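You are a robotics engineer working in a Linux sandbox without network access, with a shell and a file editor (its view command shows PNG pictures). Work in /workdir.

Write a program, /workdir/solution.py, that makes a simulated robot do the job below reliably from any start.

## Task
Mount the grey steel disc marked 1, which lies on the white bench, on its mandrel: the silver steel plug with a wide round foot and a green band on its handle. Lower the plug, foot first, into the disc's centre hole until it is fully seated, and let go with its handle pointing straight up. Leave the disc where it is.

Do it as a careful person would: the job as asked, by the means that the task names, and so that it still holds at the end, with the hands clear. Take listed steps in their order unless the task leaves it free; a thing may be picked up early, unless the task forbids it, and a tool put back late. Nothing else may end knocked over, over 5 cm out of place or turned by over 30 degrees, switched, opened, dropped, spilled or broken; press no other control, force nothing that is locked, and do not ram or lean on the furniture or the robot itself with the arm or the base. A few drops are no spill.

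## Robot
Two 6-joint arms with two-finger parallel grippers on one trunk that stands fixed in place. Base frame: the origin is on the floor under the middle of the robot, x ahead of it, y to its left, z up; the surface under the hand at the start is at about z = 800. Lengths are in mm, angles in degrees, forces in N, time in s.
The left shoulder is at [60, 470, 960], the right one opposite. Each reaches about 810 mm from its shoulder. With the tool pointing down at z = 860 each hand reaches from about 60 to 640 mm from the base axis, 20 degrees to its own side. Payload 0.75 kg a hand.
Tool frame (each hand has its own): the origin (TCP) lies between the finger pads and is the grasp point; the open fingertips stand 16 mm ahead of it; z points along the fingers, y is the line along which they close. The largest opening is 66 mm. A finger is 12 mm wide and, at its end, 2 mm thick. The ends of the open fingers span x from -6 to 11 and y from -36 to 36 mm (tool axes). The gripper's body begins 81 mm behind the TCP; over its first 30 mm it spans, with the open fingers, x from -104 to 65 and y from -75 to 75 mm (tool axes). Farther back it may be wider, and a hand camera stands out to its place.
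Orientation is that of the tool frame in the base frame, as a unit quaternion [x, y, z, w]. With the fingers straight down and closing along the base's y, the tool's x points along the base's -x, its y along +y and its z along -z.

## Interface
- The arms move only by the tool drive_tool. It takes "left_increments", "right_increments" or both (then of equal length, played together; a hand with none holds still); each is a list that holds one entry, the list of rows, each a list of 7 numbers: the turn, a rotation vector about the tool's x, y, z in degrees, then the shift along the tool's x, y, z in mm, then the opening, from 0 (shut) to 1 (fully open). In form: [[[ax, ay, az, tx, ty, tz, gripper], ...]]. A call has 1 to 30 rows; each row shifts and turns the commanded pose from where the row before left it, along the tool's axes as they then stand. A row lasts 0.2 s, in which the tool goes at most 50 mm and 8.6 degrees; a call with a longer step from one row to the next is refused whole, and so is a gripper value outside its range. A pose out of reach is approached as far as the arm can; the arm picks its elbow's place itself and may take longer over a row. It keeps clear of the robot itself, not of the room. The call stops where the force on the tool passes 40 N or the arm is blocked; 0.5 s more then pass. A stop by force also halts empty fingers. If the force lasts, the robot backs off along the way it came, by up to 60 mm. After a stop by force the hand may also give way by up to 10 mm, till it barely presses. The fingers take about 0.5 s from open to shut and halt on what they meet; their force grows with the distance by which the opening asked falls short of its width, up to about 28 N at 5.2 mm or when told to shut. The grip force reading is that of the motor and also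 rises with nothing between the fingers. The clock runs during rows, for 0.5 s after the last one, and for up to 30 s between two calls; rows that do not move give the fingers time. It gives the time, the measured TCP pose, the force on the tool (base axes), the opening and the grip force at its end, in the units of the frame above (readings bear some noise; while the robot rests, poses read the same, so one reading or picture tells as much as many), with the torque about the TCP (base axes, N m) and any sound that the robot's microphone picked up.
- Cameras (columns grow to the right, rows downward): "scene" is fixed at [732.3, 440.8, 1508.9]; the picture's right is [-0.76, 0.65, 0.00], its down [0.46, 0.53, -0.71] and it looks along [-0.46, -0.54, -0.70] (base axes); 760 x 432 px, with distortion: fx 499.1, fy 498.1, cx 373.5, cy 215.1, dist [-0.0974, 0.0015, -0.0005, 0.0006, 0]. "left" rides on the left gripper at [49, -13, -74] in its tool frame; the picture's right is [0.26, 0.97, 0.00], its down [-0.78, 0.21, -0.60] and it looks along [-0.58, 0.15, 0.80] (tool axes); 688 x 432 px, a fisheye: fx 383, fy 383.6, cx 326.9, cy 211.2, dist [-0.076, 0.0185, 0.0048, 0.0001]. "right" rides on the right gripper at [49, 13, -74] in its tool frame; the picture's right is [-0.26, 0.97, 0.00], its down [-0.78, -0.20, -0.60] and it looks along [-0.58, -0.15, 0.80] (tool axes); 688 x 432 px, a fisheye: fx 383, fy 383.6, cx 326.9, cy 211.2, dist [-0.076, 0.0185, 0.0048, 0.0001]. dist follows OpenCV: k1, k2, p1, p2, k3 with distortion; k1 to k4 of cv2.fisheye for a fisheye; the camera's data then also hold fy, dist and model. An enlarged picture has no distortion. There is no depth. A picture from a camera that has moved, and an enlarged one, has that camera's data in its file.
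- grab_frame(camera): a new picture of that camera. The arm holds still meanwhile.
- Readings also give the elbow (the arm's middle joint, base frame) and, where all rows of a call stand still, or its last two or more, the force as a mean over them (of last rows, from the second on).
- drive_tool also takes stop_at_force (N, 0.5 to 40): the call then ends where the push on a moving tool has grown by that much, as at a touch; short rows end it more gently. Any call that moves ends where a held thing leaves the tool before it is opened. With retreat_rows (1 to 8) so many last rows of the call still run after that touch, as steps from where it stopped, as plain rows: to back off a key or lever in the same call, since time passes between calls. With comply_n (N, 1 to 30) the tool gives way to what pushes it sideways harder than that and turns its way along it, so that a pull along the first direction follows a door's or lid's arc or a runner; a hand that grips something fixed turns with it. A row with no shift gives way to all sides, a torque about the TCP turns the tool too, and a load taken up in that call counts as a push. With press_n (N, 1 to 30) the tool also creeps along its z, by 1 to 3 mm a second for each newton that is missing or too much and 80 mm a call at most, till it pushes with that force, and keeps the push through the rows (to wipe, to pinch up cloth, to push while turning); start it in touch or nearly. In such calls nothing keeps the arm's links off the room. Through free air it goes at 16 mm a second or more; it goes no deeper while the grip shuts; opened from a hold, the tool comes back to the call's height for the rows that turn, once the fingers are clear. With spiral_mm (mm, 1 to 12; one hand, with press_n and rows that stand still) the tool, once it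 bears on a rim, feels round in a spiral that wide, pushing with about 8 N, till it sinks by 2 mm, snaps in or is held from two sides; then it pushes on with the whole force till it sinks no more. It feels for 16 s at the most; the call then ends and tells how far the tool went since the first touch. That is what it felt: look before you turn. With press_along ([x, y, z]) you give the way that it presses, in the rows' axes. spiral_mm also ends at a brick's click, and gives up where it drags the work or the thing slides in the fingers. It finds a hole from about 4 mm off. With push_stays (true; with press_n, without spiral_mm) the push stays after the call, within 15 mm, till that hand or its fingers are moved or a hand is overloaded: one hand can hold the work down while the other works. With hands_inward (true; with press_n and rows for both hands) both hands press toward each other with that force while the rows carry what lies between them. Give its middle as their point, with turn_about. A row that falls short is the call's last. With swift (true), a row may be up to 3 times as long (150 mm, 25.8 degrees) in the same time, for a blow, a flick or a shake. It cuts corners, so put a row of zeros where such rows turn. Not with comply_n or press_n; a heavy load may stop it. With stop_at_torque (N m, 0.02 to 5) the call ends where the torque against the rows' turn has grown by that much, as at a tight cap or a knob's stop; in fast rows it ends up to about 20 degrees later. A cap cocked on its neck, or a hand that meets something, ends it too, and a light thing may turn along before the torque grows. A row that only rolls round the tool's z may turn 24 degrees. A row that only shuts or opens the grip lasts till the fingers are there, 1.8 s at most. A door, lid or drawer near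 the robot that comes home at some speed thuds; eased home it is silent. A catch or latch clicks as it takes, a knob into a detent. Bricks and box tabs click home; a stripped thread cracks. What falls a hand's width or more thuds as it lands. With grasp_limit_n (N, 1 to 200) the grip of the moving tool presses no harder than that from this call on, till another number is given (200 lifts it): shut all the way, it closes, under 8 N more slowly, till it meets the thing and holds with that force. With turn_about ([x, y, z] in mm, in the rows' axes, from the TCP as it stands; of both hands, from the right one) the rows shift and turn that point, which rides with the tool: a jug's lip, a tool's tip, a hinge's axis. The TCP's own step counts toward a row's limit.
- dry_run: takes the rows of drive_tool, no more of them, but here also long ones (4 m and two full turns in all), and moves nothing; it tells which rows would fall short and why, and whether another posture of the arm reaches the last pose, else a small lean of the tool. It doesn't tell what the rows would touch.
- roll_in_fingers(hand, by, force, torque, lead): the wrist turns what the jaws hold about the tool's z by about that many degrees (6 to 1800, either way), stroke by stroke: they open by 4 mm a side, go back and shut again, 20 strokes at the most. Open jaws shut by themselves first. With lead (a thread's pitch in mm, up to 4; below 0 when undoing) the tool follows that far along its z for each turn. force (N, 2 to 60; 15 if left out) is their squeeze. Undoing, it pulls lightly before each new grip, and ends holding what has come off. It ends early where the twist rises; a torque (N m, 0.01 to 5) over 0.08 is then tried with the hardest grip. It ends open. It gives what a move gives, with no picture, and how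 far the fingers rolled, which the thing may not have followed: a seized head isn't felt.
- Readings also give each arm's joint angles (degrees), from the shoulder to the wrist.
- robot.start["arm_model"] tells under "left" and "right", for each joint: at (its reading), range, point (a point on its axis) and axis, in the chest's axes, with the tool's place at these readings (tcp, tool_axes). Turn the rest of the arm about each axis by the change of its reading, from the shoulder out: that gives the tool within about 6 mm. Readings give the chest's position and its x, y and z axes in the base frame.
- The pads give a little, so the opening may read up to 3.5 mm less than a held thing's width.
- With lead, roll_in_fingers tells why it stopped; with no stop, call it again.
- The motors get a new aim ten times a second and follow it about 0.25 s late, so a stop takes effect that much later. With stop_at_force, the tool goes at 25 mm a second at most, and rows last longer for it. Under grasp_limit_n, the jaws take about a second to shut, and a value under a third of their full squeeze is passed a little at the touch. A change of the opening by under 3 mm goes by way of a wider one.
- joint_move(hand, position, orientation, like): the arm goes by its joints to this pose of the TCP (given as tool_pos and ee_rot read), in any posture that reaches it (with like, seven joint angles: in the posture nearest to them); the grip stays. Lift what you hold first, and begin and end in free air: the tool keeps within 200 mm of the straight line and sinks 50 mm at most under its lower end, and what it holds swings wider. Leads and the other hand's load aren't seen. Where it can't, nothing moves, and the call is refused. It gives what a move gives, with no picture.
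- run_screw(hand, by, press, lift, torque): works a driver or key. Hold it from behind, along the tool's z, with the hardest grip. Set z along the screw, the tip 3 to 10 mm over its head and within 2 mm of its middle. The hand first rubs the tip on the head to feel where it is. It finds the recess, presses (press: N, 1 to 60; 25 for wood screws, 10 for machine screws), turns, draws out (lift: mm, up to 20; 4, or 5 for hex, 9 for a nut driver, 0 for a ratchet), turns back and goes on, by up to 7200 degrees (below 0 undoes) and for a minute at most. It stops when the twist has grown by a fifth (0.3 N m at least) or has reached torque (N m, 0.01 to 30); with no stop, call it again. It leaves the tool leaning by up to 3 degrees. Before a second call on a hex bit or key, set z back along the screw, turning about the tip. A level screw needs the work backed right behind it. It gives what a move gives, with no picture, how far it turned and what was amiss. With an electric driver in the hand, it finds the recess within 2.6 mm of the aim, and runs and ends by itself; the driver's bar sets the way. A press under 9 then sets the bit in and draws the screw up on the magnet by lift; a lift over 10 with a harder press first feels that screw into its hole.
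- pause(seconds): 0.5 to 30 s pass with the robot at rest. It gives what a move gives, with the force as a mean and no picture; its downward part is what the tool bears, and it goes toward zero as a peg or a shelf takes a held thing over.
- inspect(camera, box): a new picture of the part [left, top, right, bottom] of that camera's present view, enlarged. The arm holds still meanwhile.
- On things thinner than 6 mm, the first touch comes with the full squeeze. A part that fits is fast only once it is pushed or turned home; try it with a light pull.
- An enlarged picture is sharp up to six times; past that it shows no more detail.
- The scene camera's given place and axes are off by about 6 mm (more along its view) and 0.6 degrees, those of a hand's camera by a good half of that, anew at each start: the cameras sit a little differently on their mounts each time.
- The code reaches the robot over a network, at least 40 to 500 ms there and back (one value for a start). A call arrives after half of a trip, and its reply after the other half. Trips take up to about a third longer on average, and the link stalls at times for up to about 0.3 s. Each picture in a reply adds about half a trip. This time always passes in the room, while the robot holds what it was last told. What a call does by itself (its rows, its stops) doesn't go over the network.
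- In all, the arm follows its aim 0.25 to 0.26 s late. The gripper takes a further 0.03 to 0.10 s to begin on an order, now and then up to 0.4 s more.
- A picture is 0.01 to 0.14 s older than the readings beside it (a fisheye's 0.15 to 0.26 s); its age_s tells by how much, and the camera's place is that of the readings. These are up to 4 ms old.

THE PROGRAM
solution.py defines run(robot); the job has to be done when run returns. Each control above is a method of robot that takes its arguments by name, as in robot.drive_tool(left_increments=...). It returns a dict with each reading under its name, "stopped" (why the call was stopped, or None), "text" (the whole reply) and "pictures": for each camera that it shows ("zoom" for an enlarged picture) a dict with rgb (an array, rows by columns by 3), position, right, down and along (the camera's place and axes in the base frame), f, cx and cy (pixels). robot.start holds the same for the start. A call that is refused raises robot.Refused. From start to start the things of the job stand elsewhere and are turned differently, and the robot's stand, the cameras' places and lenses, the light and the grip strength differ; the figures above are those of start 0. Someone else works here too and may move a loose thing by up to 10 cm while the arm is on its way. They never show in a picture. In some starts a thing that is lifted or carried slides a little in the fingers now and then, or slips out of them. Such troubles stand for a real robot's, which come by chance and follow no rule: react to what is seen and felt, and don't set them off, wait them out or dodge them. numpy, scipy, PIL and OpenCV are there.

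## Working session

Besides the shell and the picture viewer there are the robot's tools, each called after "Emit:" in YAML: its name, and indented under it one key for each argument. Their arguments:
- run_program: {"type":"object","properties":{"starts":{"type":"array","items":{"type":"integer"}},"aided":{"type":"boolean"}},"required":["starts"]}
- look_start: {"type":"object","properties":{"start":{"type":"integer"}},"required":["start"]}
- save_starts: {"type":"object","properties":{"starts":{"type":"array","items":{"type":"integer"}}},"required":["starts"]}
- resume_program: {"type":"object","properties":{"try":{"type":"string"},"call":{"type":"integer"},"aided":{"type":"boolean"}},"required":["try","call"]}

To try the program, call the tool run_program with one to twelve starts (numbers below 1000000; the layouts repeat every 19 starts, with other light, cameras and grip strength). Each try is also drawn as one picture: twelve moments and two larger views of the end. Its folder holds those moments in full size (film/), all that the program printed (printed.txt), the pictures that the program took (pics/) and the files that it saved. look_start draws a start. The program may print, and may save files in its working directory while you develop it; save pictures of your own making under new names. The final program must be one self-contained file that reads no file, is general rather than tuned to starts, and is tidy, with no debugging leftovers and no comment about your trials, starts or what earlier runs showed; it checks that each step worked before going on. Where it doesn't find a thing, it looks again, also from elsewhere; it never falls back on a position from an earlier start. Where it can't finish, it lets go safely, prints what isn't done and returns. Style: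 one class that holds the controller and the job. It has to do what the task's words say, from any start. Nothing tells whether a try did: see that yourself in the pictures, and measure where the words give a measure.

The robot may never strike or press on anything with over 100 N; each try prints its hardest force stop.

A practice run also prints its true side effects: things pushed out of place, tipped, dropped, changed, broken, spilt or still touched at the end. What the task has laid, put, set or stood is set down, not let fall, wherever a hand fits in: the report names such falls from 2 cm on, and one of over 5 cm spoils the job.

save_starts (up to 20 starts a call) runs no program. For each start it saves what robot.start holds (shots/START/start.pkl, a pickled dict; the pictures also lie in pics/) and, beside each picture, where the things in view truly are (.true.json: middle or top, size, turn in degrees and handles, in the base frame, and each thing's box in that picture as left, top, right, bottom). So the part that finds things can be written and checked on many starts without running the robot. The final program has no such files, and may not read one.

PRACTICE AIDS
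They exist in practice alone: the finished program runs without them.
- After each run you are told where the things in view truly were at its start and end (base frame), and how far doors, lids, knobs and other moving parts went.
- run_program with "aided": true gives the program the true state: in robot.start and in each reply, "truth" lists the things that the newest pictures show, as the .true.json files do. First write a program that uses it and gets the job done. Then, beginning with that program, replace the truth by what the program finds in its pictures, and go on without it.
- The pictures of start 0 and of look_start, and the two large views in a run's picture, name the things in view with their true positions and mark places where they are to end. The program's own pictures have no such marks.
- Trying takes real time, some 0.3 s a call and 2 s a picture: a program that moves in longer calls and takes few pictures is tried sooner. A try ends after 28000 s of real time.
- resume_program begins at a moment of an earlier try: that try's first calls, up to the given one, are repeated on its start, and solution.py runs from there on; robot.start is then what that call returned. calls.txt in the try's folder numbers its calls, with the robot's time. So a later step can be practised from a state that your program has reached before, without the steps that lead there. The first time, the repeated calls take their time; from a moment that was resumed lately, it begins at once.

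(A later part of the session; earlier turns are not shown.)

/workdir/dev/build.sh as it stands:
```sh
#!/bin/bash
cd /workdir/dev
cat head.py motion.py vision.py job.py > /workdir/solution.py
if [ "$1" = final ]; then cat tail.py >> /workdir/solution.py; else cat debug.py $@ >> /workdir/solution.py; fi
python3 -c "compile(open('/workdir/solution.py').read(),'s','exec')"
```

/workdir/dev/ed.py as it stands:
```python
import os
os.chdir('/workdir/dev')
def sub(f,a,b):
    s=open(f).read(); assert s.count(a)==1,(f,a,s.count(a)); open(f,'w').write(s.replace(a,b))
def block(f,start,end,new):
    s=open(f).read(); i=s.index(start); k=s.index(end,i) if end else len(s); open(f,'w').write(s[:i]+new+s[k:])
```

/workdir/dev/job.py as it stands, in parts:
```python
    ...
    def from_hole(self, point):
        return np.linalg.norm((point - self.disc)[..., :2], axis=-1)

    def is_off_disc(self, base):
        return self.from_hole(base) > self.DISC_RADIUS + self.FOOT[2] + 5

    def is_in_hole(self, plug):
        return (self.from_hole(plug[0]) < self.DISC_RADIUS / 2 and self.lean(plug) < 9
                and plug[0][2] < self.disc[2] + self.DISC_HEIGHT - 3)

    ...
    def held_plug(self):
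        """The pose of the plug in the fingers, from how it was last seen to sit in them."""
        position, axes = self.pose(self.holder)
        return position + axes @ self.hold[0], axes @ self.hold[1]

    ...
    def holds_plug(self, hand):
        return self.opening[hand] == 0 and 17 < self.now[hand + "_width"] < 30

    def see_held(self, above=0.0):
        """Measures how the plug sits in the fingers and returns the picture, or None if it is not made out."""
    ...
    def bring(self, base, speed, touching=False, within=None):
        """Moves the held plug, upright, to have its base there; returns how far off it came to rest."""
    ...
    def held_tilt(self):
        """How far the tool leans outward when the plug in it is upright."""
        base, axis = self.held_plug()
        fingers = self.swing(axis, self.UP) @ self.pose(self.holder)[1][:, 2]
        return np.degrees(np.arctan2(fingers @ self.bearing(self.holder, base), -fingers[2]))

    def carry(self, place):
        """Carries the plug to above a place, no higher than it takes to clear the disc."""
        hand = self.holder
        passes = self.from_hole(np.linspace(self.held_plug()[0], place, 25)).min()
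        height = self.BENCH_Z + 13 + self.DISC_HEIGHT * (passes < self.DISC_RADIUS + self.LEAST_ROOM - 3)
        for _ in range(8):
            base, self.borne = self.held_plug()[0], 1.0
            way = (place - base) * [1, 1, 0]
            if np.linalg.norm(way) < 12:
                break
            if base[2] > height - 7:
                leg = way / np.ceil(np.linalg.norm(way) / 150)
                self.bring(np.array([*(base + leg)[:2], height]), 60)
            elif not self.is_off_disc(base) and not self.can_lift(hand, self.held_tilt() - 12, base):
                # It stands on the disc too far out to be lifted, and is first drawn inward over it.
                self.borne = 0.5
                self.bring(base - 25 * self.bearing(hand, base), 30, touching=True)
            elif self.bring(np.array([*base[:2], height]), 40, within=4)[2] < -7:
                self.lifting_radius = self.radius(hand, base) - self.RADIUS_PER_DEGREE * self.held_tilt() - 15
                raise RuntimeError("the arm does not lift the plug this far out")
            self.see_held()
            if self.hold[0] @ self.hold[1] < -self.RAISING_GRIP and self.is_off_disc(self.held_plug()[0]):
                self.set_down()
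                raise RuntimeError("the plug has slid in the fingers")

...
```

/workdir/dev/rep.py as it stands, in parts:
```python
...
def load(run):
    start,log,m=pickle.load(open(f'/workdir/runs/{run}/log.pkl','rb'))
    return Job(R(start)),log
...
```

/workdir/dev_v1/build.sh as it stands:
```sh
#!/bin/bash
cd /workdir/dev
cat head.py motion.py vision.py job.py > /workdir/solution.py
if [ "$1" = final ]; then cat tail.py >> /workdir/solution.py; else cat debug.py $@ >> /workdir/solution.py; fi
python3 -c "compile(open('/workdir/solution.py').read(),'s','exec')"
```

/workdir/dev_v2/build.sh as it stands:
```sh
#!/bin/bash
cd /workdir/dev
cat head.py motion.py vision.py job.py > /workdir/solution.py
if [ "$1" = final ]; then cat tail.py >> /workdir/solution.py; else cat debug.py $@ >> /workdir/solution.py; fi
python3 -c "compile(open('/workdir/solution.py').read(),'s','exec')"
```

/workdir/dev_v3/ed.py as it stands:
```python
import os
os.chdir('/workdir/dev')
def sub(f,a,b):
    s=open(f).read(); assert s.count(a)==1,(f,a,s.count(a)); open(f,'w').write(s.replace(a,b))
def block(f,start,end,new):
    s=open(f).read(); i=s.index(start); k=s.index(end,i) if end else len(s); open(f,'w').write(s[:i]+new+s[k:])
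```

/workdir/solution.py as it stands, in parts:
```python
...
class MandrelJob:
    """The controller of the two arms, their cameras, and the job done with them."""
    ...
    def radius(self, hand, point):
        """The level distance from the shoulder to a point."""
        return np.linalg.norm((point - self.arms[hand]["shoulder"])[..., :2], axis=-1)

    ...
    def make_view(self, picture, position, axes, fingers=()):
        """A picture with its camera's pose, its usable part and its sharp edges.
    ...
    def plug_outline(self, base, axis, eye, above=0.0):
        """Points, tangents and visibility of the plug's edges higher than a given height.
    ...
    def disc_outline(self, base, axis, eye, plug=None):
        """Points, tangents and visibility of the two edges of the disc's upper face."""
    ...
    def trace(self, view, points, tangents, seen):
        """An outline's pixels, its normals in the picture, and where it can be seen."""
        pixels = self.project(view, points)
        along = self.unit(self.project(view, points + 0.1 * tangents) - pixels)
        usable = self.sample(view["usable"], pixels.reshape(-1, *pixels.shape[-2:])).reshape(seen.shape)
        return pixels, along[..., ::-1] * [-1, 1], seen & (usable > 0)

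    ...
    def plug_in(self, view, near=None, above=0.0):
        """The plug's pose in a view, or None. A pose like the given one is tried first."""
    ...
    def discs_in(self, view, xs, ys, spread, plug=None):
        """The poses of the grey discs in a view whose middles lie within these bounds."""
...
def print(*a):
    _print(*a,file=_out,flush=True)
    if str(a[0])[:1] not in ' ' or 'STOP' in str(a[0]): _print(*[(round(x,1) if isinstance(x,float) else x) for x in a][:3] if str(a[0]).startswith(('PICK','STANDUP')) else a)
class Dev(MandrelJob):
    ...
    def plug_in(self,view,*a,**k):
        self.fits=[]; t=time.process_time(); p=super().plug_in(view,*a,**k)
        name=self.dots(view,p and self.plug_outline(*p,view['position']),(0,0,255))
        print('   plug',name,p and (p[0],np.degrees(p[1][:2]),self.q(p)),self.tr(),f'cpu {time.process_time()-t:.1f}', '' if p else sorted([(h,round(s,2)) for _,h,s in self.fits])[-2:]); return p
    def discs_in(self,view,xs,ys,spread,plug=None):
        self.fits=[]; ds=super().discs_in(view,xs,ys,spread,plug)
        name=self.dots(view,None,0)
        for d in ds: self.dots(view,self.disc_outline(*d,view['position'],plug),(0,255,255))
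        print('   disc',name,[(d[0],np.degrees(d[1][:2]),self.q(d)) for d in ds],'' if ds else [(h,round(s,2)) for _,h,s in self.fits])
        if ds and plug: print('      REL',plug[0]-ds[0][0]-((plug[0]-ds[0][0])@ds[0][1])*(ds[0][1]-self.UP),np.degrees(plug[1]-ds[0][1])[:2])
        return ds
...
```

```bash
cd /workdir/dev; python3 - <<'EOF'
from ed import *
sub('job.py','''    def carry(self, place):
''','''    def lift(self, height):
        """Raises the held plug's base to a height. Where the arm falls short, it lifts only nearer in from then on."""
        hand, base = self.holder, self.held_plug()[0]
        try:
            if self.bring(np.array([*base[:2], height]), 40, within=4)[2] > -7:
                return
        except RuntimeError:
            if not self.holds_plug(hand):
                raise
        limit = self.radius(hand, base) - self.RADIUS_PER_DEGREE * self.held_tilt() - 25
        self.lifting_radius = np.clip(limit, self.lifting_radius - 40, self.lifting_radius)
        raise RuntimeError("the arm does not lift the plug here")

    def carry(self, place):
''')
sub('job.py','''            elif self.bring(np.array([*base[:2], height]), 40, within=4)[2] < -7:
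                self.lifting_radius = self.radius(hand, base) - self.RADIUS_PER_DEGREE * self.held_tilt() - 15
                raise RuntimeError("the arm does not lift the plug this far out")
            self.see_held()
            if self.hold[0] @ self.hold[1] < -self.RAISING_GRIP and self.is_off_disc(self.held_plug()[0]):
''','''            else:
                self.lift(height)
            self.see_held()
            if self.hold[0] @ self.hold[1] < -self.RAISING_GRIP and self.can_stand(self.held_plug()[0]):
''')
sub('job.py','''    def is_in_hole(self, plug):
''','''    def can_stand(self, base):
        """Whether the foot has the bench or the disc's face under it, and no edge."""
        return base[2] < self.BENCH_Z + 8 or self.is_off_disc(base) or 40 < self.from_hole(base) < 78

    def is_in_hole(self, plug):
''')
EOF
./build.sh final; cd ..; awk 'length>120{print FILENAME": "FNR": "length}' solution.py; python3 -m pyflakes solution.py 2>&1 | head; wc -l solution.py; python3 - <<'EOF'
import re
s=open('/workdir/solution.py').read()
for n in re.findall(r'def (\w+)',s):
    if len(re.findall(r'\b'+n+r'\b',s))<2: print('unused',n)
for n in set(re.findall(r'\b[A-Z][A-Z_]{2,}\b',s)):
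    if len(re.findall(r'\b'+n+r'\b',s))<2: print('const once',n)
EOF
```

```text
python3.13: No module named pyflakes
1147 solution.py
unused __init__
const once BORDER_CONSTANT
const once CC_STAT_AREA
const once INTER_LINEAR
const once TM_CCORR
const once TM_CCOEFF_NORMED
```

Emit:
run_program:
  starts: [380,381,382,383,384,385,386,387,388,389,390,391]

```text
start 380: the program ran to its end; ended at 127 s after 70 calls; force stops 0; side effects: none; picture: runs/026_start380/film.png
truly, at the start (base frame, mm): bore plug middle [528.0, -78.0, 857.0], turned -118.0 degrees; bore of disc one top [467.0, 187.0, 800.0], turned 102.0 degrees; steel disc middle [467.0, 187.0, 809.0], turned 135.0 degrees
truly, at the end (base frame, mm): bore plug middle [467.0, 187.0, 857.0], turned -66.0 degrees; bore of disc one top [467.0, 187.0, 800.0], turned 102.0 degrees; steel disc middle [467.0, 187.0, 809.0], turned 135.0 degrees; lot card middle [330.0, -680.0, 800.0]; ink pad middle [450.0, -690.0, 808.0], turned 0.0 degrees
truly, parts that move: demagnetiser switch turns from 8 (shut) to -8 (open) degrees: 8 at the start, 8 to 8 on the way, 8 at the end
Trouble: the plug has slid in the fingers.
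The foot is 1.0 mm above the bottom, 0.8 mm off centre, leaning 0.2 degrees.
Done: the plug is seated in the disc marked 1.

start 381: the program ran to its end; ended at 64 s after 38 calls; force stops 0; side effects: none; picture: runs/026_start381/film.png
truly, at the start (base frame, mm): bore plug middle [407.0, 35.0, 857.0], turned -158.0 degrees; bore of disc one top [452.0, 293.0, 800.0], turned -141.0 degrees; steel disc middle [452.0, 293.0, 809.0], turned -108.0 degrees
truly, at the end (base frame, mm): bore plug middle [452.0, 293.0, 857.0], turned -126.0 degrees; bore of disc one top [452.0, 293.0, 800.0], turned -141.0 degrees; steel disc middle [452.0, 293.0, 809.0], turned -108.0 degrees; lot card middle [380.0, -580.0, 800.0]; ink pad middle [500.0, -590.0, 808.0], turned 0.0 degrees; demagnetiser switch middle [609.0, -561.0, 839.0], turned to 8.0 degrees (shut 8.0, open -8.0); lot card middle [380.0, -740.0, 801.0]
truly, parts that move: demagnetiser switch turns from 8 (shut) to -8 (open) degrees: 8 at the start, 8 to 8 on the way, 8 at the end
The foot is 0.8 mm above the bottom, 0.9 mm off centre, leaning 0.4 degrees.
Done: the plug is seated in the disc marked 1.

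start 382: the program ran to its end; ended at 53 s after 39 calls; force stops 0; side effects: none; picture: runs/026_start382/film.png
truly, at the start (base frame, mm): bore plug middle [387.0, 9.0, 857.0], turned -124.0 degrees; bore of disc one top [558.0, 245.0, 800.0], turned -115.0 degrees; steel disc middle [558.0, 245.0, 809.0], turned -82.0 degrees
truly, at the end (base frame, mm): bore plug middle [558.0, 245.0, 857.0], turned -95.0 degrees; bore of disc one top [558.0, 245.0, 800.0], turned -115.0 degrees; lot card middle [330.0, -630.0, 800.0]; steel disc middle [558.0, 245.0, 809.0], turned -82.0 degrees; ink pad middle [450.0, -640.0, 808.0], turned 0.0 degrees; demagnetiser switch middle [559.0, -611.0, 839.0], turned to 8.0 degrees (shut 8.0, open -8.0)
truly, parts that move: demagnetiser switch turns from 8 (shut) to -8 (open) degrees: 8 at the start, 8 to 8 on the way, 8 at the end
The foot is 0.5 mm above the bottom, 0.4 mm off centre, leaning 0.3 degrees.
Done: the plug is seated in the disc marked 1.

start 383: the program ran to its end; ended at 116 s after 82 calls; force stops 0; side effects: none; picture: runs/026_start383/film.png
truly, at the start (base frame, mm): bore plug middle [452.0, -60.0, 857.0], turned -46.0 degrees; bore of disc one top [423.0, 244.0, 800.0], turned -162.0 degrees; lot card middle [380.0, -630.0, 800.0]; lot card middle [380.0, -790.0, 801.0]; steel disc middle [423.0, 244.0, 809.0], turned -129.0 degrees; rubber stamp middle [480.0, -800.0, 837.0], turned -90.0 degrees; ink pad middle [500.0, -640.0, 808.0], turned 0.0 degrees; demagnetiser start key middle [609.0, -764.0, 840.0], slid to -0.0 (shut 0.0, open 4.0); demagnetiser switch middle [609.0, -611.0, 839.0], turned to 8.0 degrees (shut 8.0, open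 -8.0); lot letter wheel middle [553.0, -1000.0, 926.0], turned to -60.0 degrees (shut -60.0, open 60.0); press ram middle [582.0, -1000.0, 956.0], slid to 0.0 (shut 0.0, open 45.0); demagnetiser middle [725.0, -696.0, 845.0], turned -90.0 degrees
truly, at the end (base frame, mm): bore plug middle [423.0, 244.0, 857.0], turned -17.0 degrees; bore of disc one top [423.0, 244.0, 800.0], turned -162.0 degrees; steel disc middle [423.0, 244.0, 809.0], turned -129.0 degrees; lot card middle [380.0, -630.0, 800.0]; ink pad middle [500.0, -640.0, 808.0], turned 0.0 degrees; demagnetiser switch middle [609.0, -611.0, 839.0], turned to 8.0 degrees (shut 8.0, open -8.0)
truly, parts that move: demagnetiser start key slides from 0 (shut) to 4 (open) mm: -0 at the start, -0 to -0 on the way, -0 at the end; demagnetiser switch turns from 8 (shut) to -8 (open) degrees: 8 at the start, 8 to 8 on the way, 8 at the end; lot letter wheel turns from -60 (shut) to 60 (open) degrees: -60 at the start, -60 to -60 on the way, -60 at the end; press ram slides from 0 (shut) to 45 (open) mm: 0 at the start, 0 to 0 on the way, 0 at the end
Trouble: the plug has slid in the fingers.
The foot is 0.6 mm above the bottom, 0.7 mm off centre, leaning 0.4 degrees.
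Done: the plug is seated in the disc marked 1.

start 384: the program ran to its end; ended at 111 s after 76 calls; force stops 0; side effects: none; picture: runs/026_start384/film.png
truly, at the start (base frame, mm): bore plug middle [445.0, -142.0, 857.0], turned 140.0 degrees; bore of disc one top [521.0, 309.0, 800.0], turned -5.0 degrees; steel disc middle [521.0, 309.0, 809.0], turned 28.0 degrees
truly, at the end (base frame, mm): bore plug middle [521.0, 309.0, 857.0], turned -164.0 degrees; bore of disc one top [521.0, 309.0, 800.0], turned -5.0 degrees; steel disc middle [521.0, 309.0, 809.0], turned 28.0 degrees; lot card middle [330.0, -630.0, 800.0]; ink pad middle [450.0, -640.0, 808.0], turned 0.0 degrees
truly, parts that move: demagnetiser switch turns from 8 (shut) to -8 (open) degrees: 8 at the start, 8 to 8 on the way, 8 at the end
Trouble: the plug has slid in the fingers.
The foot is 0.7 mm above the bottom, 0.5 mm off centre, leaning 0.2 degrees.
Done: the plug is seated in the disc marked 1.

start 385: the program ran to its end; ended at 153 s after 95 calls; force stops 0; side effects: none; picture: runs/026_start385/film.png
truly, at the start (base frame, mm): bore plug middle [595.0, -98.0, 857.0], turned 98.0 degrees; bore of disc one top [461.0, 95.0, 800.0], turned 108.0 degrees; steel disc middle [461.0, 95.0, 809.0], turned 142.0 degrees
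truly, at the end (base frame, mm): bore plug middle [461.0, 95.0, 857.0], turned 129.0 degrees; bore of disc one top [461.0, 95.0, 800.0], turned 108.0 degrees; lot card middle [380.0, -680.0, 800.0]; steel disc middle [461.0, 95.0, 809.0], turned 141.0 degrees
The foot is 0.9 mm above the bottom, 0.8 mm off centre, leaning 0.4 degrees.
Done: the plug is seated in the disc marked 1.

start 386: the program ran to its end; ended at 109 s after 66 calls; force stops 0; side effects: none; picture: runs/026_start386/film.png
truly, at the start (base frame, mm): bore plug middle [581.0, 5.0, 857.0], turned -21.0 degrees; bore of disc one top [394.0, 197.0, 800.0], turned 103.0 degrees; lot card middle [330.0, -630.0, 800.0]; ink pad middle [450.0, -640.0, 808.0], turned 0.0 degrees; steel disc middle [394.0, 197.0, 809.0], turned 136.0 degrees; rubber stamp middle [430.0, -800.0, 837.0], turned -90.0 degrees; lot card middle [330.0, -790.0, 801.0]; demagnetiser switch middle [559.0, -611.0, 839.0], turned to 8.0 degrees (shut 8.0, open -8.0); demagnetiser start key middle [559.0, -764.0, 840.0], slid to -0.0 (shut 0.0, open 4.0); demagnetiser middle [675.0, -696.0, 845.0], turned -90.0 degrees; press ram middle [532.0, -1000.0, 956.0], slid to 0.0 (shut 0.0, open 45.0)
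truly, at the end (base frame, mm): bore plug middle [394.0, 197.0, 857.0], turned -28.0 degrees; bore of disc one top [394.0, 197.0, 800.0], turned 103.0 degrees; steel disc middle [394.0, 197.0, 809.0], turned 136.0 degrees; lot card middle [330.0, -630.0, 800.0]; ink pad middle [450.0, -640.0, 808.0], turned 0.0 degrees
truly, parts that move: demagnetiser switch turns from 8 (shut) to -8 (open) degrees: 8 at the start, 8 to 8 on the way, 8 at the end; demagnetiser start key slides from 0 (shut) to 4 (open) mm: -0 at the start, -0 to -0 on the way, -0 at the end; press ram slides from 0 (shut) to 45 (open) mm: 0 at the start, 0 to 0 on the way, 0 at the end
The foot is 0.8 mm above the bottom, 0.7 mm off centre, leaning 0.3 degrees.
Done: the plug is seated in the disc marked 1.

start 387: the program ran to its end; ended at 87 s after 60 calls; force stops 0; side effects: none; picture: runs/026_start387/film.png
truly, at the start (base frame, mm): bore plug middle [577.0, -106.0, 857.0], turned -52.0 degrees; bore of disc one top [395.0, 137.0, 800.0], turned -46.0 degrees; steel disc middle [395.0, 137.0, 809.0], turned -13.0 degrees
truly, at the end (base frame, mm): bore plug middle [395.0, 137.0, 857.0], turned 4.0 degrees; bore of disc one top [395.0, 137.0, 800.0], turned -46.0 degrees; steel disc middle [395.0, 137.0, 809.0], turned -13.0 degrees; lot card middle [330.0, -680.0, 800.0]; ink pad middle [450.0, -690.0, 808.0], turned 0.0 degrees
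truly, parts that move: demagnetiser switch turns from 8 (shut) to -8 (open) degrees: 8 at the start, 8 to 8 on the way, 8 at the end
The foot is -2.2 mm above the bottom, 0.4 mm off centre, leaning 1.9 degrees.
Done: the plug is seated in the disc marked 1.

start 388: the program ran to its end; ended at 121 s after 76 calls; force stops 0; side effects: none; picture: runs/026_start388/film.png
truly, at the start (base frame, mm): bore plug middle [411.0, -5.0, 857.0], turned -50.0 degrees; bore of disc one top [422.0, 164.0, 800.0], turned 41.0 degrees; steel disc middle [422.0, 164.0, 809.0], turned 74.0 degrees
truly, at the end (base frame, mm): bore plug middle [422.0, 164.0, 857.0], turned -30.0 degrees; bore of disc one top [422.0, 164.0, 800.0], turned 41.0 degrees; steel disc middle [422.0, 164.0, 809.0], turned 74.0 degrees; lot card middle [330.0, -630.0, 800.0]; ink pad middle [450.0, -640.0, 808.0], turned 0.0 degrees; demagnetiser switch middle [559.0, -611.0, 839.0], turned to 8.0 degrees (shut 8.0, open -8.0)
truly, parts that move: demagnetiser switch turns from 8 (shut) to -8 (open) degrees: 8 at the start, 8 to 8 on the way, 8 at the end
The foot is 0.7 mm above the bottom, 0.6 mm off centre, leaning 0.2 degrees.
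Done: the plug is seated in the disc marked 1.

start 389: the program ran to its end; ended at 129 s after 70 calls; force stops 0; side effects: none; picture: runs/026_start389/film.png
truly, at the start (base frame, mm): bore plug middle [501.0, -97.0, 857.0], turned 122.0 degrees; bore of disc one top [529.0, 136.0, 800.0], turned 45.0 degrees; lot card middle [380.0, -790.0, 801.0]; lot card middle [380.0, -630.0, 800.0]; rubber stamp middle [480.0, -800.0, 837.0], turned -90.0 degrees; ink pad middle [500.0, -640.0, 808.0], turned 0.0 degrees; steel disc middle [529.0, 136.0, 809.0], turned 78.0 degrees; demagnetiser start key middle [609.0, -764.0, 840.0], slid to -0.0 (shut 0.0, open 4.0); lot letter wheel middle [553.0, -1000.0, 926.0], turned to -60.0 degrees (shut -60.0, open 60.0); demagnetiser switch middle [609.0, -611.0, 839.0], turned to 8.0 degrees (shut 8.0, open -8.0); press ram middle [582.0, -1000.0, 956.0], slid to 0.0 (shut 0.0, open 45.0); press lever middle [583.0, -1058.0, 1189.0], turned to -0.0 degrees (shut 0.0, open 100.0)
truly, at the end (base frame, mm): bore plug middle [529.0, 136.0, 857.0], turned 149.0 degrees; bore of disc one top [529.0, 136.0, 800.0], turned 45.0 degrees; lot card middle [380.0, -630.0, 800.0]; ink pad middle [500.0, -640.0, 808.0], turned 0.0 degrees; steel disc middle [529.0, 136.0, 809.0], turned 78.0 degrees; demagnetiser switch middle [609.0, -611.0, 839.0], turned to 8.0 degrees (shut 8.0, open -8.0)
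truly, parts that move: demagnetiser start key slides from 0 (shut) to 4 (open) mm: -0 at the start, -0 to -0 on the way, -0 at the end; lot letter wheel turns from -60 (shut) to 60 (open) degrees: -60 at the start, -60 to -60 on the way, -60 at the end; demagnetiser switch turns from 8 (shut) to -8 (open) degrees: 8 at the start, 8 to 8 on the way, 8 at the end; press ram slides from 0 (shut) to 45 (open) mm: 0 at the start, 0 to 0 on the way, 0 at the end; press lever turns from 0 (shut) to 100 (open) degrees: -0 at the start, -0 to -0 on the way, -0 at the end
Trouble: the plug has slid in the fingers.
Trouble: the plug has left the fingers.
Trouble: stopped in row 1 (left hand): the held thing left the tool; the commanded pose is now the measured one.
The foot is 0.3 mm above the bottom, 0.4 mm off centre, leaning 0.4 degrees.
Done: the plug is seated in the disc marked 1.

start 390: the program ran to its end; ended at 105 s after 64 calls; force stops 0; side effects: none; picture: runs/026_start390/film.png
truly, at the start (base frame, mm): bore plug middle [479.0, -217.0, 857.0], turned -111.0 degrees; bore of disc one top [509.0, 85.0, 800.0], turned -75.0 degrees; steel disc middle [509.0, 85.0, 809.0], turned -42.0 degrees
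truly, at the end (base frame, mm): bore plug middle [509.0, 85.0, 857.0], turned -66.0 degrees; bore of disc one top [509.0, 85.0, 800.0], turned -75.0 degrees; lot card middle [330.0, -680.0, 800.0]; steel disc middle [509.0, 85.0, 809.0], turned -42.0 degrees; ink pad middle [450.0, -690.0, 808.0], turned 0.0 degrees
truly, parts that move: demagnetiser switch turns from 8 (shut) to -8 (open) degrees: 8 at the start, 8 to 8 on the way, 8 at the end
The foot is 0.7 mm above the bottom, 0.8 mm off centre, leaning 0.3 degrees.
Done: the plug is seated in the disc marked 1.

start 391: the program ran to its end; ended at 105 s after 66 calls; force stops 0; side effects: none; picture: runs/026_start391/film.png
truly, at the start (base frame, mm): bore plug middle [560.0, -102.0, 857.0], turned 103.0 degrees; bore of disc one top [497.0, 179.0, 800.0], turned -103.0 degrees; lot card middle [330.0, -740.0, 801.0]; rubber stamp middle [430.0, -750.0, 837.0], turned -90.0 degrees; lot card middle [330.0, -580.0, 800.0]; ink pad middle [450.0, -590.0, 808.0], turned 0.0 degrees; demagnetiser start key middle [559.0, -714.0, 840.0], slid to -0.0 (shut 0.0, open 4.0); lot letter wheel middle [503.0, -950.0, 926.0], turned to -60.0 degrees (shut -60.0, open 60.0); press ram middle [532.0, -950.0, 956.0], slid to 0.0 (shut 0.0, open 45.0); steel disc middle [497.0, 179.0, 809.0], turned -70.0 degrees; press lever middle [533.0, -1008.0, 1189.0], turned to -0.0 degrees (shut 0.0, open 100.0); demagnetiser middle [675.0, -646.0, 845.0], turned -90.0 degrees
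truly, at the end (base frame, mm): bore plug middle [497.0, 179.0, 857.0], turned 140.0 degrees; bore of disc one top [497.0, 179.0, 800.0], turned -103.0 degrees; lot card middle [330.0, -580.0, 800.0]; ink pad middle [450.0, -590.0, 808.0], turned 0.0 degrees; steel disc middle [497.0, 179.0, 809.0], turned -70.0 degrees; demagnetiser switch middle [559.0, -561.0, 839.0], turned to 8.0 degrees (shut 8.0, open -8.0); lot card middle [330.0, -740.0, 801.0]
truly, parts that move: demagnetiser start key slides from 0 (shut) to 4 (open) mm: -0 at the start, -0 to -0 on the way, -0 at the end; lot letter wheel turns from -60 (shut) to 60 (open) degrees: -60 at the start, -60 to -60 on the way, -60 at the end; press ram slides from 0 (shut) to 45 (open) mm: 0 at the start, 0 to 0 on the way, 0 at the end; press lever turns from 0 (shut) to 100 (open) degrees: -0 at the start, -0 to -0 on the way, -0 at the end; demagnetiser switch turns from 8 (shut) to -8 (open) degrees: 8 at the start, 8 to 8 on the way, 8 at the end
The foot is 0.7 mm above the bottom, 0.5 mm off centre, leaning 0.3 degrees.
Done: the plug is seated in the disc marked 1.
```

View /workdir/runs/026_start389/film.png

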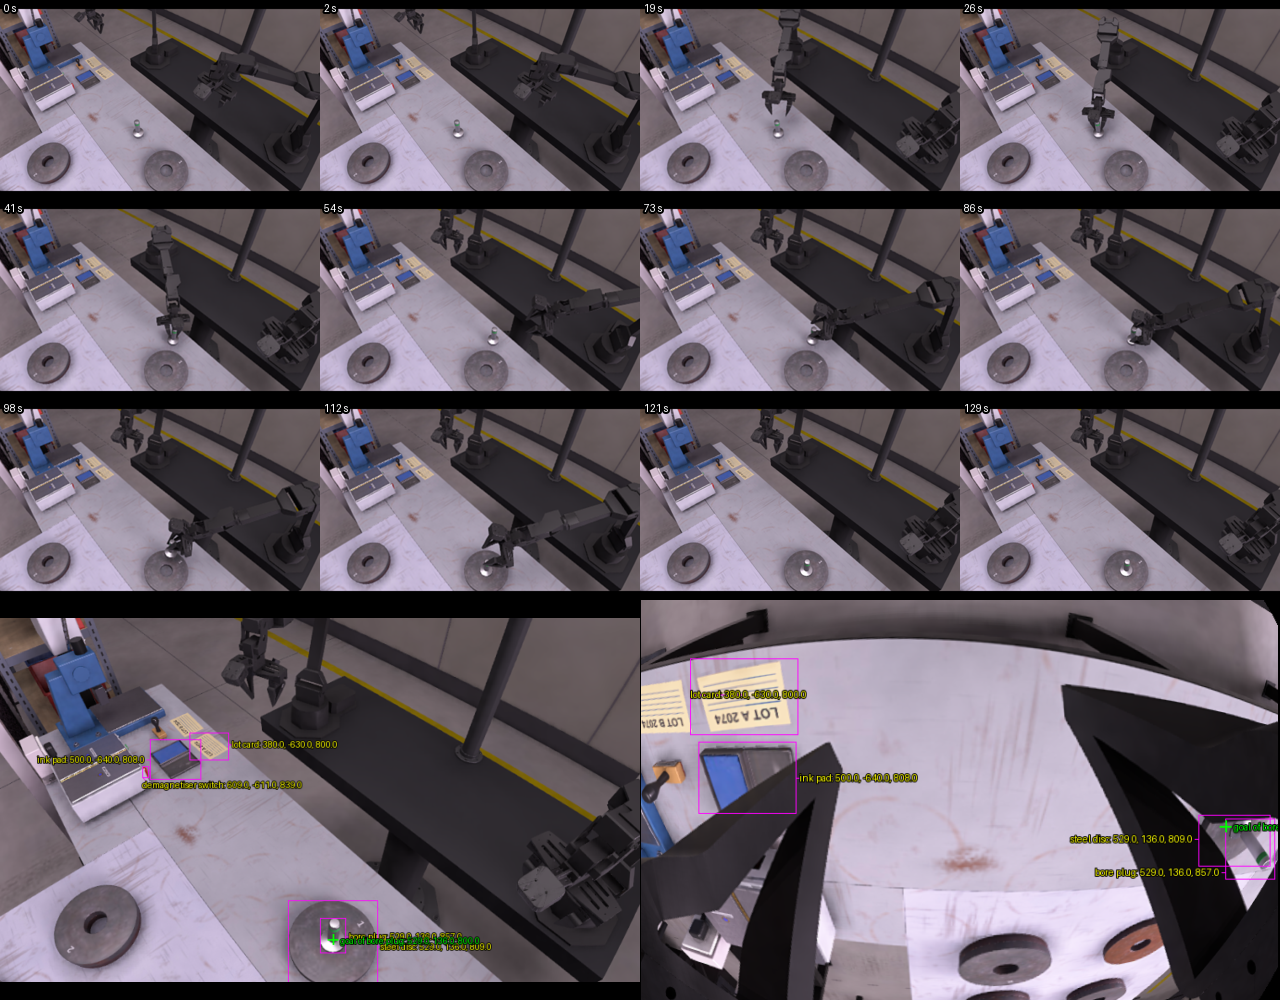

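```bash
cd /workdir; cat runs/026_start389/calls.txt | cut -c1-220; ls runs/026_start389 runs/026_start389/pics | head -80
```

```text
1 0.3 s grab_frame
2 1.1 s inspect
3 1.8 s grab_frame
4 2.5 s inspect
5 3.9 s joint_move
6 7.0 s drive_tool
7 8.2 s joint_move
8 11.6 s drive_tool
9 12.0 s grab_frame
10 15.4 s drive_tool
11 15.8 s inspect
12 18.7 s drive_tool
13 19.2 s inspect
14 22.7 s drive_tool
15 23.2 s inspect
16 26.0 s drive_tool
17 26.4 s grab_frame
18 29.8 s drive_tool
19 30.2 s inspect
20 33.8 s drive_tool
21 34.2 s inspect
22 37.8 s drive_tool
23 38.2 s inspect
24 41.0 s drive_tool
25 43.5 s drive_tool
26 46.7 s drive_tool
27 50.6 s drive_tool
28 54.1 s drive_tool
29 54.6 s inspect
30 57.6 s drive_tool
31 58.1 s inspect
32 61.6 s drive_tool
33 62.1 s inspect
34 64.8 s drive_tool
35 67.4 s drive_tool
36 67.8 s inspect
37 70.5 s drive_tool
38 73.3 s drive_tool
39 75.9 s drive_tool
40 78.4 s drive_tool
41 78.8 s inspect
42 81.9 s drive_tool
43 82.4 s inspect
44 85.8 s drive_tool
45 86.3 s inspect
46 89.0 s drive_tool
47 91.5 s drive_tool
48 92.0 s inspect
49 95.6 s drive_tool
50 96.1 s inspect
51 98.2 s drive_tool
52 98.6 s inspect
53 102.4 s drive_tool
54 102.8 s inspect
55 105.5 s drive_tool
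56 106.7 s drive_tool
57 107.9 s joint_move
58 109.6 s drive_tool
59 112.0 s drive_tool
60 112.5 s grab_frame
61 113.2 s inspect
62 114.2 s grab_frame
63 115.3 s grab_frame
64 116.2 s inspect
65 120.3 s drive_tool
66 120.8 s grab_frame
67 121.5 s inspect
68 124.8 s drive_tool
69 125.3 s inspect
70 128.8 s drive_tool
runs/026_start389:
calls.txt
film
film.png
pics
printed.txt
solution.py

runs/026_start389/pics:
000_left.json
000_left.png
000_right.json
000_right.png
000_scene.json
000_scene.png
001_scene.json
001_scene.png
002_zoom.json
002_zoom.png
003_scene.json
003_scene.png
004_zoom.json
004_zoom.png
010_scene.json
010_scene.png
012_zoom.json
012_zoom.png
015_zoom.json
015_zoom.png
017_zoom.json
017_zoom.png
020_scene.json
020_scene.png
022_zoom.json
022_zoom.png
025_zoom.json
025_zoom.png
027_zoom.json
027_zoom.png
036_zoom.json
036_zoom.png
038_zoom.json
038_zoom.png
041_zoom.json
041_zoom.png
045_zoom.json
045_zoom.png
052_zoom.json
052_zoom.png
054_zoom.json
054_zoom.png
057_zoom.json
057_zoom.png
061_zoom.json
061_zoom.png
063_zoom.json
063_zoom.png
066_zoom.json
066_zoom.png
068_zoom.json
068_zoom.png
076_scene.json
076_scene.png
077_zoom.json
077_zoom.png
078_left.json
078_left.png
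079_right.json
079_right.png
080_zoom.json
080_zoom.png
083_scene.json
083_scene.png
084_zoom.json
084_zoom.png
086_zoom.json
086_zoom.png
```

```bash
cd /workdir/dev; cat mont.py; R=../runs/026_start389; python3 mont.py /tmp/m.png 3 430 $R/pics/063_zoom.png $R/pics/066_zoom.png $R/pics/068_zoom.png $R/pics/076_scene.png $R/pics/077_zoom.png $R/pics/078_left.png $R/pics/080_zoom.png $R/pics/084_zoom.png $R/pics/086_zoom.png; ls $R/film; cat $R/printed.txt
```

```text
import sys,cv2,numpy as np
out=sys.argv[1]; cols=int(sys.argv[2]); W=int(sys.argv[3]); fs=sys.argv[4:]
ims=[]
for f in fs:
    im=cv2.imread(f); s=W/im.shape[1]; im=cv2.resize(im,None,fx=s,fy=s,interpolation=cv2.INTER_AREA if s<1 else cv2.INTER_CUBIC)
    im=im[:, :W]
    cv2.putText(im,'/'.join(f.split('/')[-3::2])[-28:],(5,18),0,0.55,(0,255,255),1); ims.append(im)
rows=[]
for i in range(0,len(ims),cols):
    r=ims[i:i+cols]; H=max(x.shape[0] for x in r)
    r=[np.pad(x,((0,H-x.shape[0]),(0,W-x.shape[1]),(0,0))) for x in r]
    r+= [np.zeros((H,W,3),np.uint8)]*(cols-len(r)); rows.append(np.hstack(r))
cv2.imwrite(out,np.vstack(rows))
00_0s.png
01_2s.png
02_19s.png
03_26s.png
04_41s.png
05_54s.png
06_73s.png
07_86s.png
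08_98s.png
09_112s.png
10_121s.png
11_129s.png
Trouble: the plug has slid in the fingers.
Trouble: the plug has left the fingers.
Trouble: stopped in row 1 (left hand): the held thing left the tool; the commanded pose is now the measured one.
The foot is 0.3 mm above the bottom, 0.4 mm off centre, leaning 0.4 degrees.
Done: the plug is seated in the disc marked 1.
```

View /tmp/m.png

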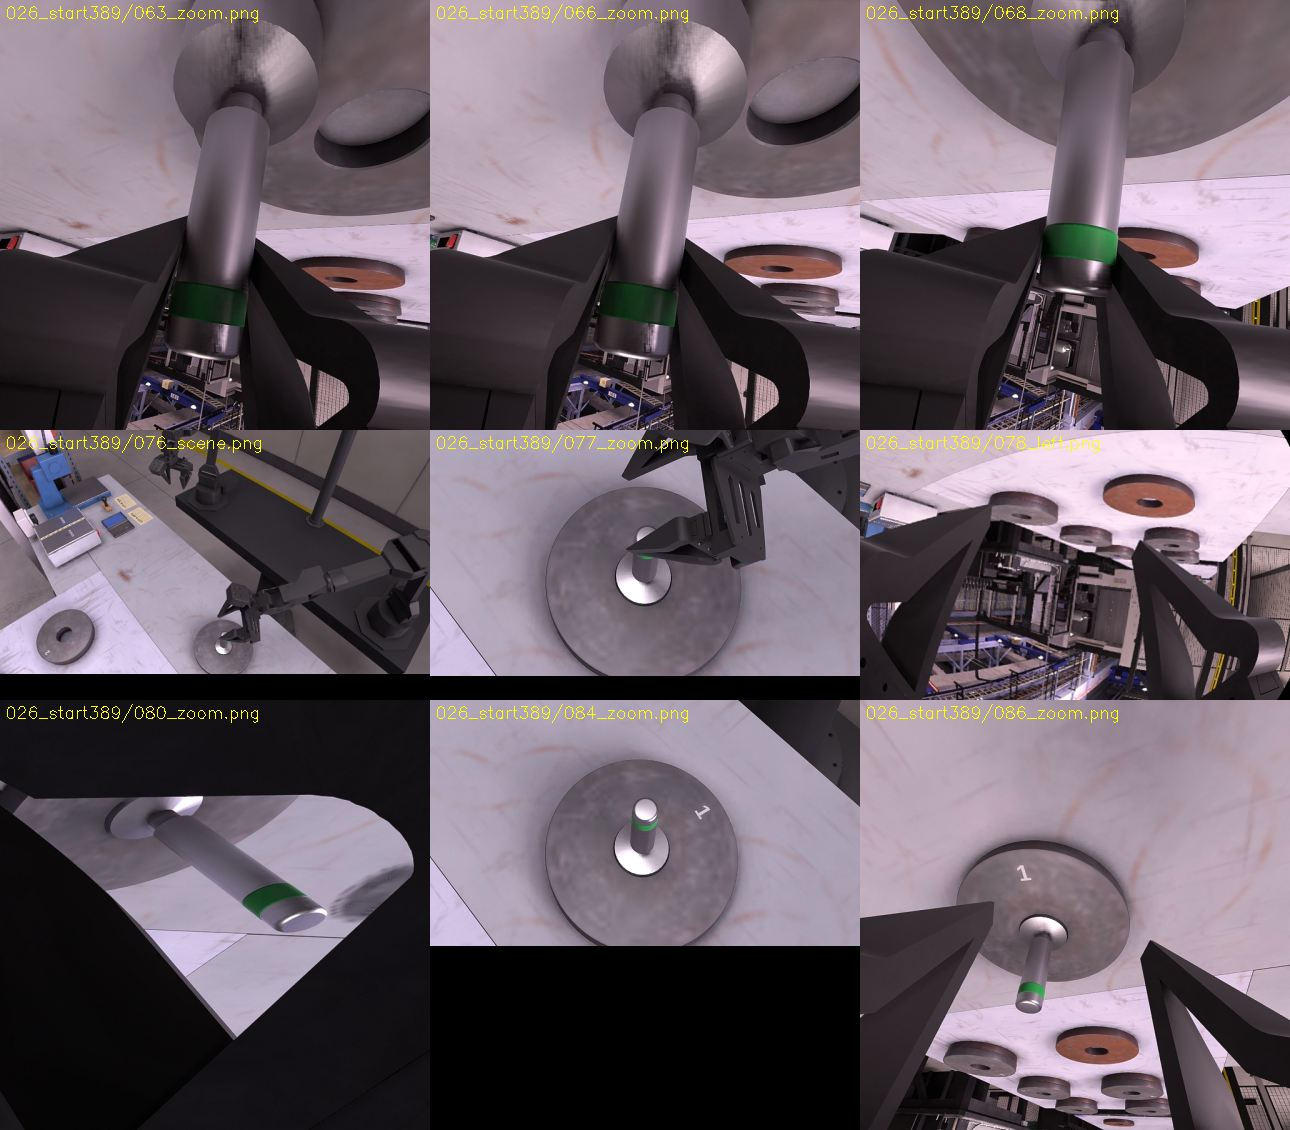

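```bash
cd /workdir/dev; cat vt.py; cat ../runs/026_start389/pics/068_zoom.json; python3 - <<'EOF'
import sys,json,cv2,numpy as np,importlib.util
spec=importlib.util.spec_from_file_location('s','/workdir/solution.py'); m=importlib.util.module_from_spec(spec); spec.loader.exec_module(m)
J=m.MandrelJob.__new__(m.MandrelJob)
np.set_printoptions(precision=1,suppress=True)
for n in ('063','066','068'):
    p=json.load(open(f'/workdir/runs/026_start389/pics/{n}_zoom.json')); p['rgb']=cv2.imread(f'/workdir/runs/026_start389/pics/{n}_zoom.png')[...,::-1].copy()
    v=J.make_view(p,np.array(p['position']),np.column_stack([p['right'],p['down'],p['along']]))
    pl=J.plug_in(v,None,19); 
    ds=J.discs_in(v,(400,650),(0,260),(20,20,4),pl)
    print(n,p['position'],pl and (pl[0],np.degrees(pl[1][:2])),[(d[0],np.degrees(d[1][:2])) for d in ds])
EOF
```

```text
import pickle,json,time,sys,glob
exec(open('/workdir/dev/head.py').read()+open('/workdir/dev/vision.py').read())
np.set_printoptions(precision=1,suppress=True,linewidth=200)
M=MandrelJob.__new__(MandrelJob)
def mk(p): return M.make_view(p,np.array(p['position']),np.column_stack([p['right'],p['down'],p['along']]))
def draw(im,view,out,col=(0,0,255)):
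    u,n,s=M.trace(view,*out)
    for x in u[s]: cv2.circle(im,tuple(np.round(x*8).astype(int)),6,col,-1,cv2.LINE_AA,3)
{"position": [462.6, 167.5, 940.4], "right": [0.4164, 0.8915, -0.1784], "down": [0.2185, 0.0924, 0.9714], "along": [0.8826, -0.4435, -0.1563], "f": 383.6, "cx": 337.2, "cy": 420.5, "age_s": 0.2}063 [398.0, 134.5, 923.8] (array([465.4,  88.8, 823.7]), array([-0.9,  1.1])) [(array([533.5, 128.9, 801.9]), array([-3.3,  1.6]))]
066 [397.5, 135.8, 937.0] (array([466.4,  89.1, 837.7]), array([-2.4,  1. ])) [(array([537.5, 127.9, 800. ]), array([-3.6,  1.7]))]
068 [462.6, 167.5, 940.4] (array([526.4, 130.8, 822.9]), array([4. , 1.8])) [(array([531.6, 129.2, 804.2]), array([-1.5,  0.5]))]
```

```bash
cd /workdir/dev; python3 - <<'EOF'
from ed import *
sub('job.py','''            if np.linalg.norm(way) < 12:
                break
            if base[2] > height - 7:''','''            if np.linalg.norm(way) < 12 or self.is_in_hole(self.held_plug()):
                break
            if base[2] > height - 7:''')
EOF
ls ../runs/026_start387/pics | tail -4
python3 - <<'EOF'
import sys,json,cv2,glob,numpy as np,importlib.util
spec=importlib.util.spec_from_file_location('s','/workdir/solution.py'); m=importlib.util.module_from_spec(spec); spec.loader.exec_module(m)
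J=m.MandrelJob.__new__(m.MandrelJob)
np.set_printoptions(precision=1,suppress=True)
ims=[]
for s in (387,388):
    f=sorted(glob.glob(f'/workdir/runs/026_start{s}/pics/*_zoom.png'))[-1]
    p=json.load(open(f[:-3]+'json')); im=cv2.imread(f); p['rgb']=im[...,::-1].copy()
    v=J.make_view(p,np.array(p['position']),np.column_stack([p['right'],p['down'],p['along']]))
    pl=J.plug_in(v,None,19); 
    ds=J.discs_in(v,(250,650),(0,300),(20,20,4),pl)
    pl2=J.plug_in(v,ds[0],19)
    print(s,pl and (pl[0],np.degrees(pl[1][:2])),(pl2[0],np.degrees(pl2[1][:2])),[(d[0],np.degrees(d[1][:2])) for d in ds])
    for out,col in ((J.plug_outline(*pl2,v['position'],19),(0,0,255)),(J.disc_outline(*ds[0],v['position'],pl2),(0,255,255))):
        u,n,se=J.trace(v,*out)
        for x in u[se]: cv2.circle(im,tuple(np.round(x*8).astype(int)),6,col,-1,cv2.LINE_AA,3)
    ims.append(im)
cv2.imwrite('/tmp/m.png',np.hstack(ims))
EOF
```

```text
067_left.json
067_left.png
072_zoom.json
072_zoom.png
387 (array([403.8, 130.2, 799.2]), array([2.4, 2.3])) (array([403.8, 130.2, 799.2]), array([2.4, 2.3])) [(array([403.6, 130.7, 801.4]), array([1. , 3.5]))]
388 (array([424.4, 164.7, 797. ]), array([-1.3, -2.4])) (array([424.3, 164.7, 797. ]), array([-1.3, -2.4])) [(array([424.8, 164.4, 796.3]), array([-1.4, -2.2]))]
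```

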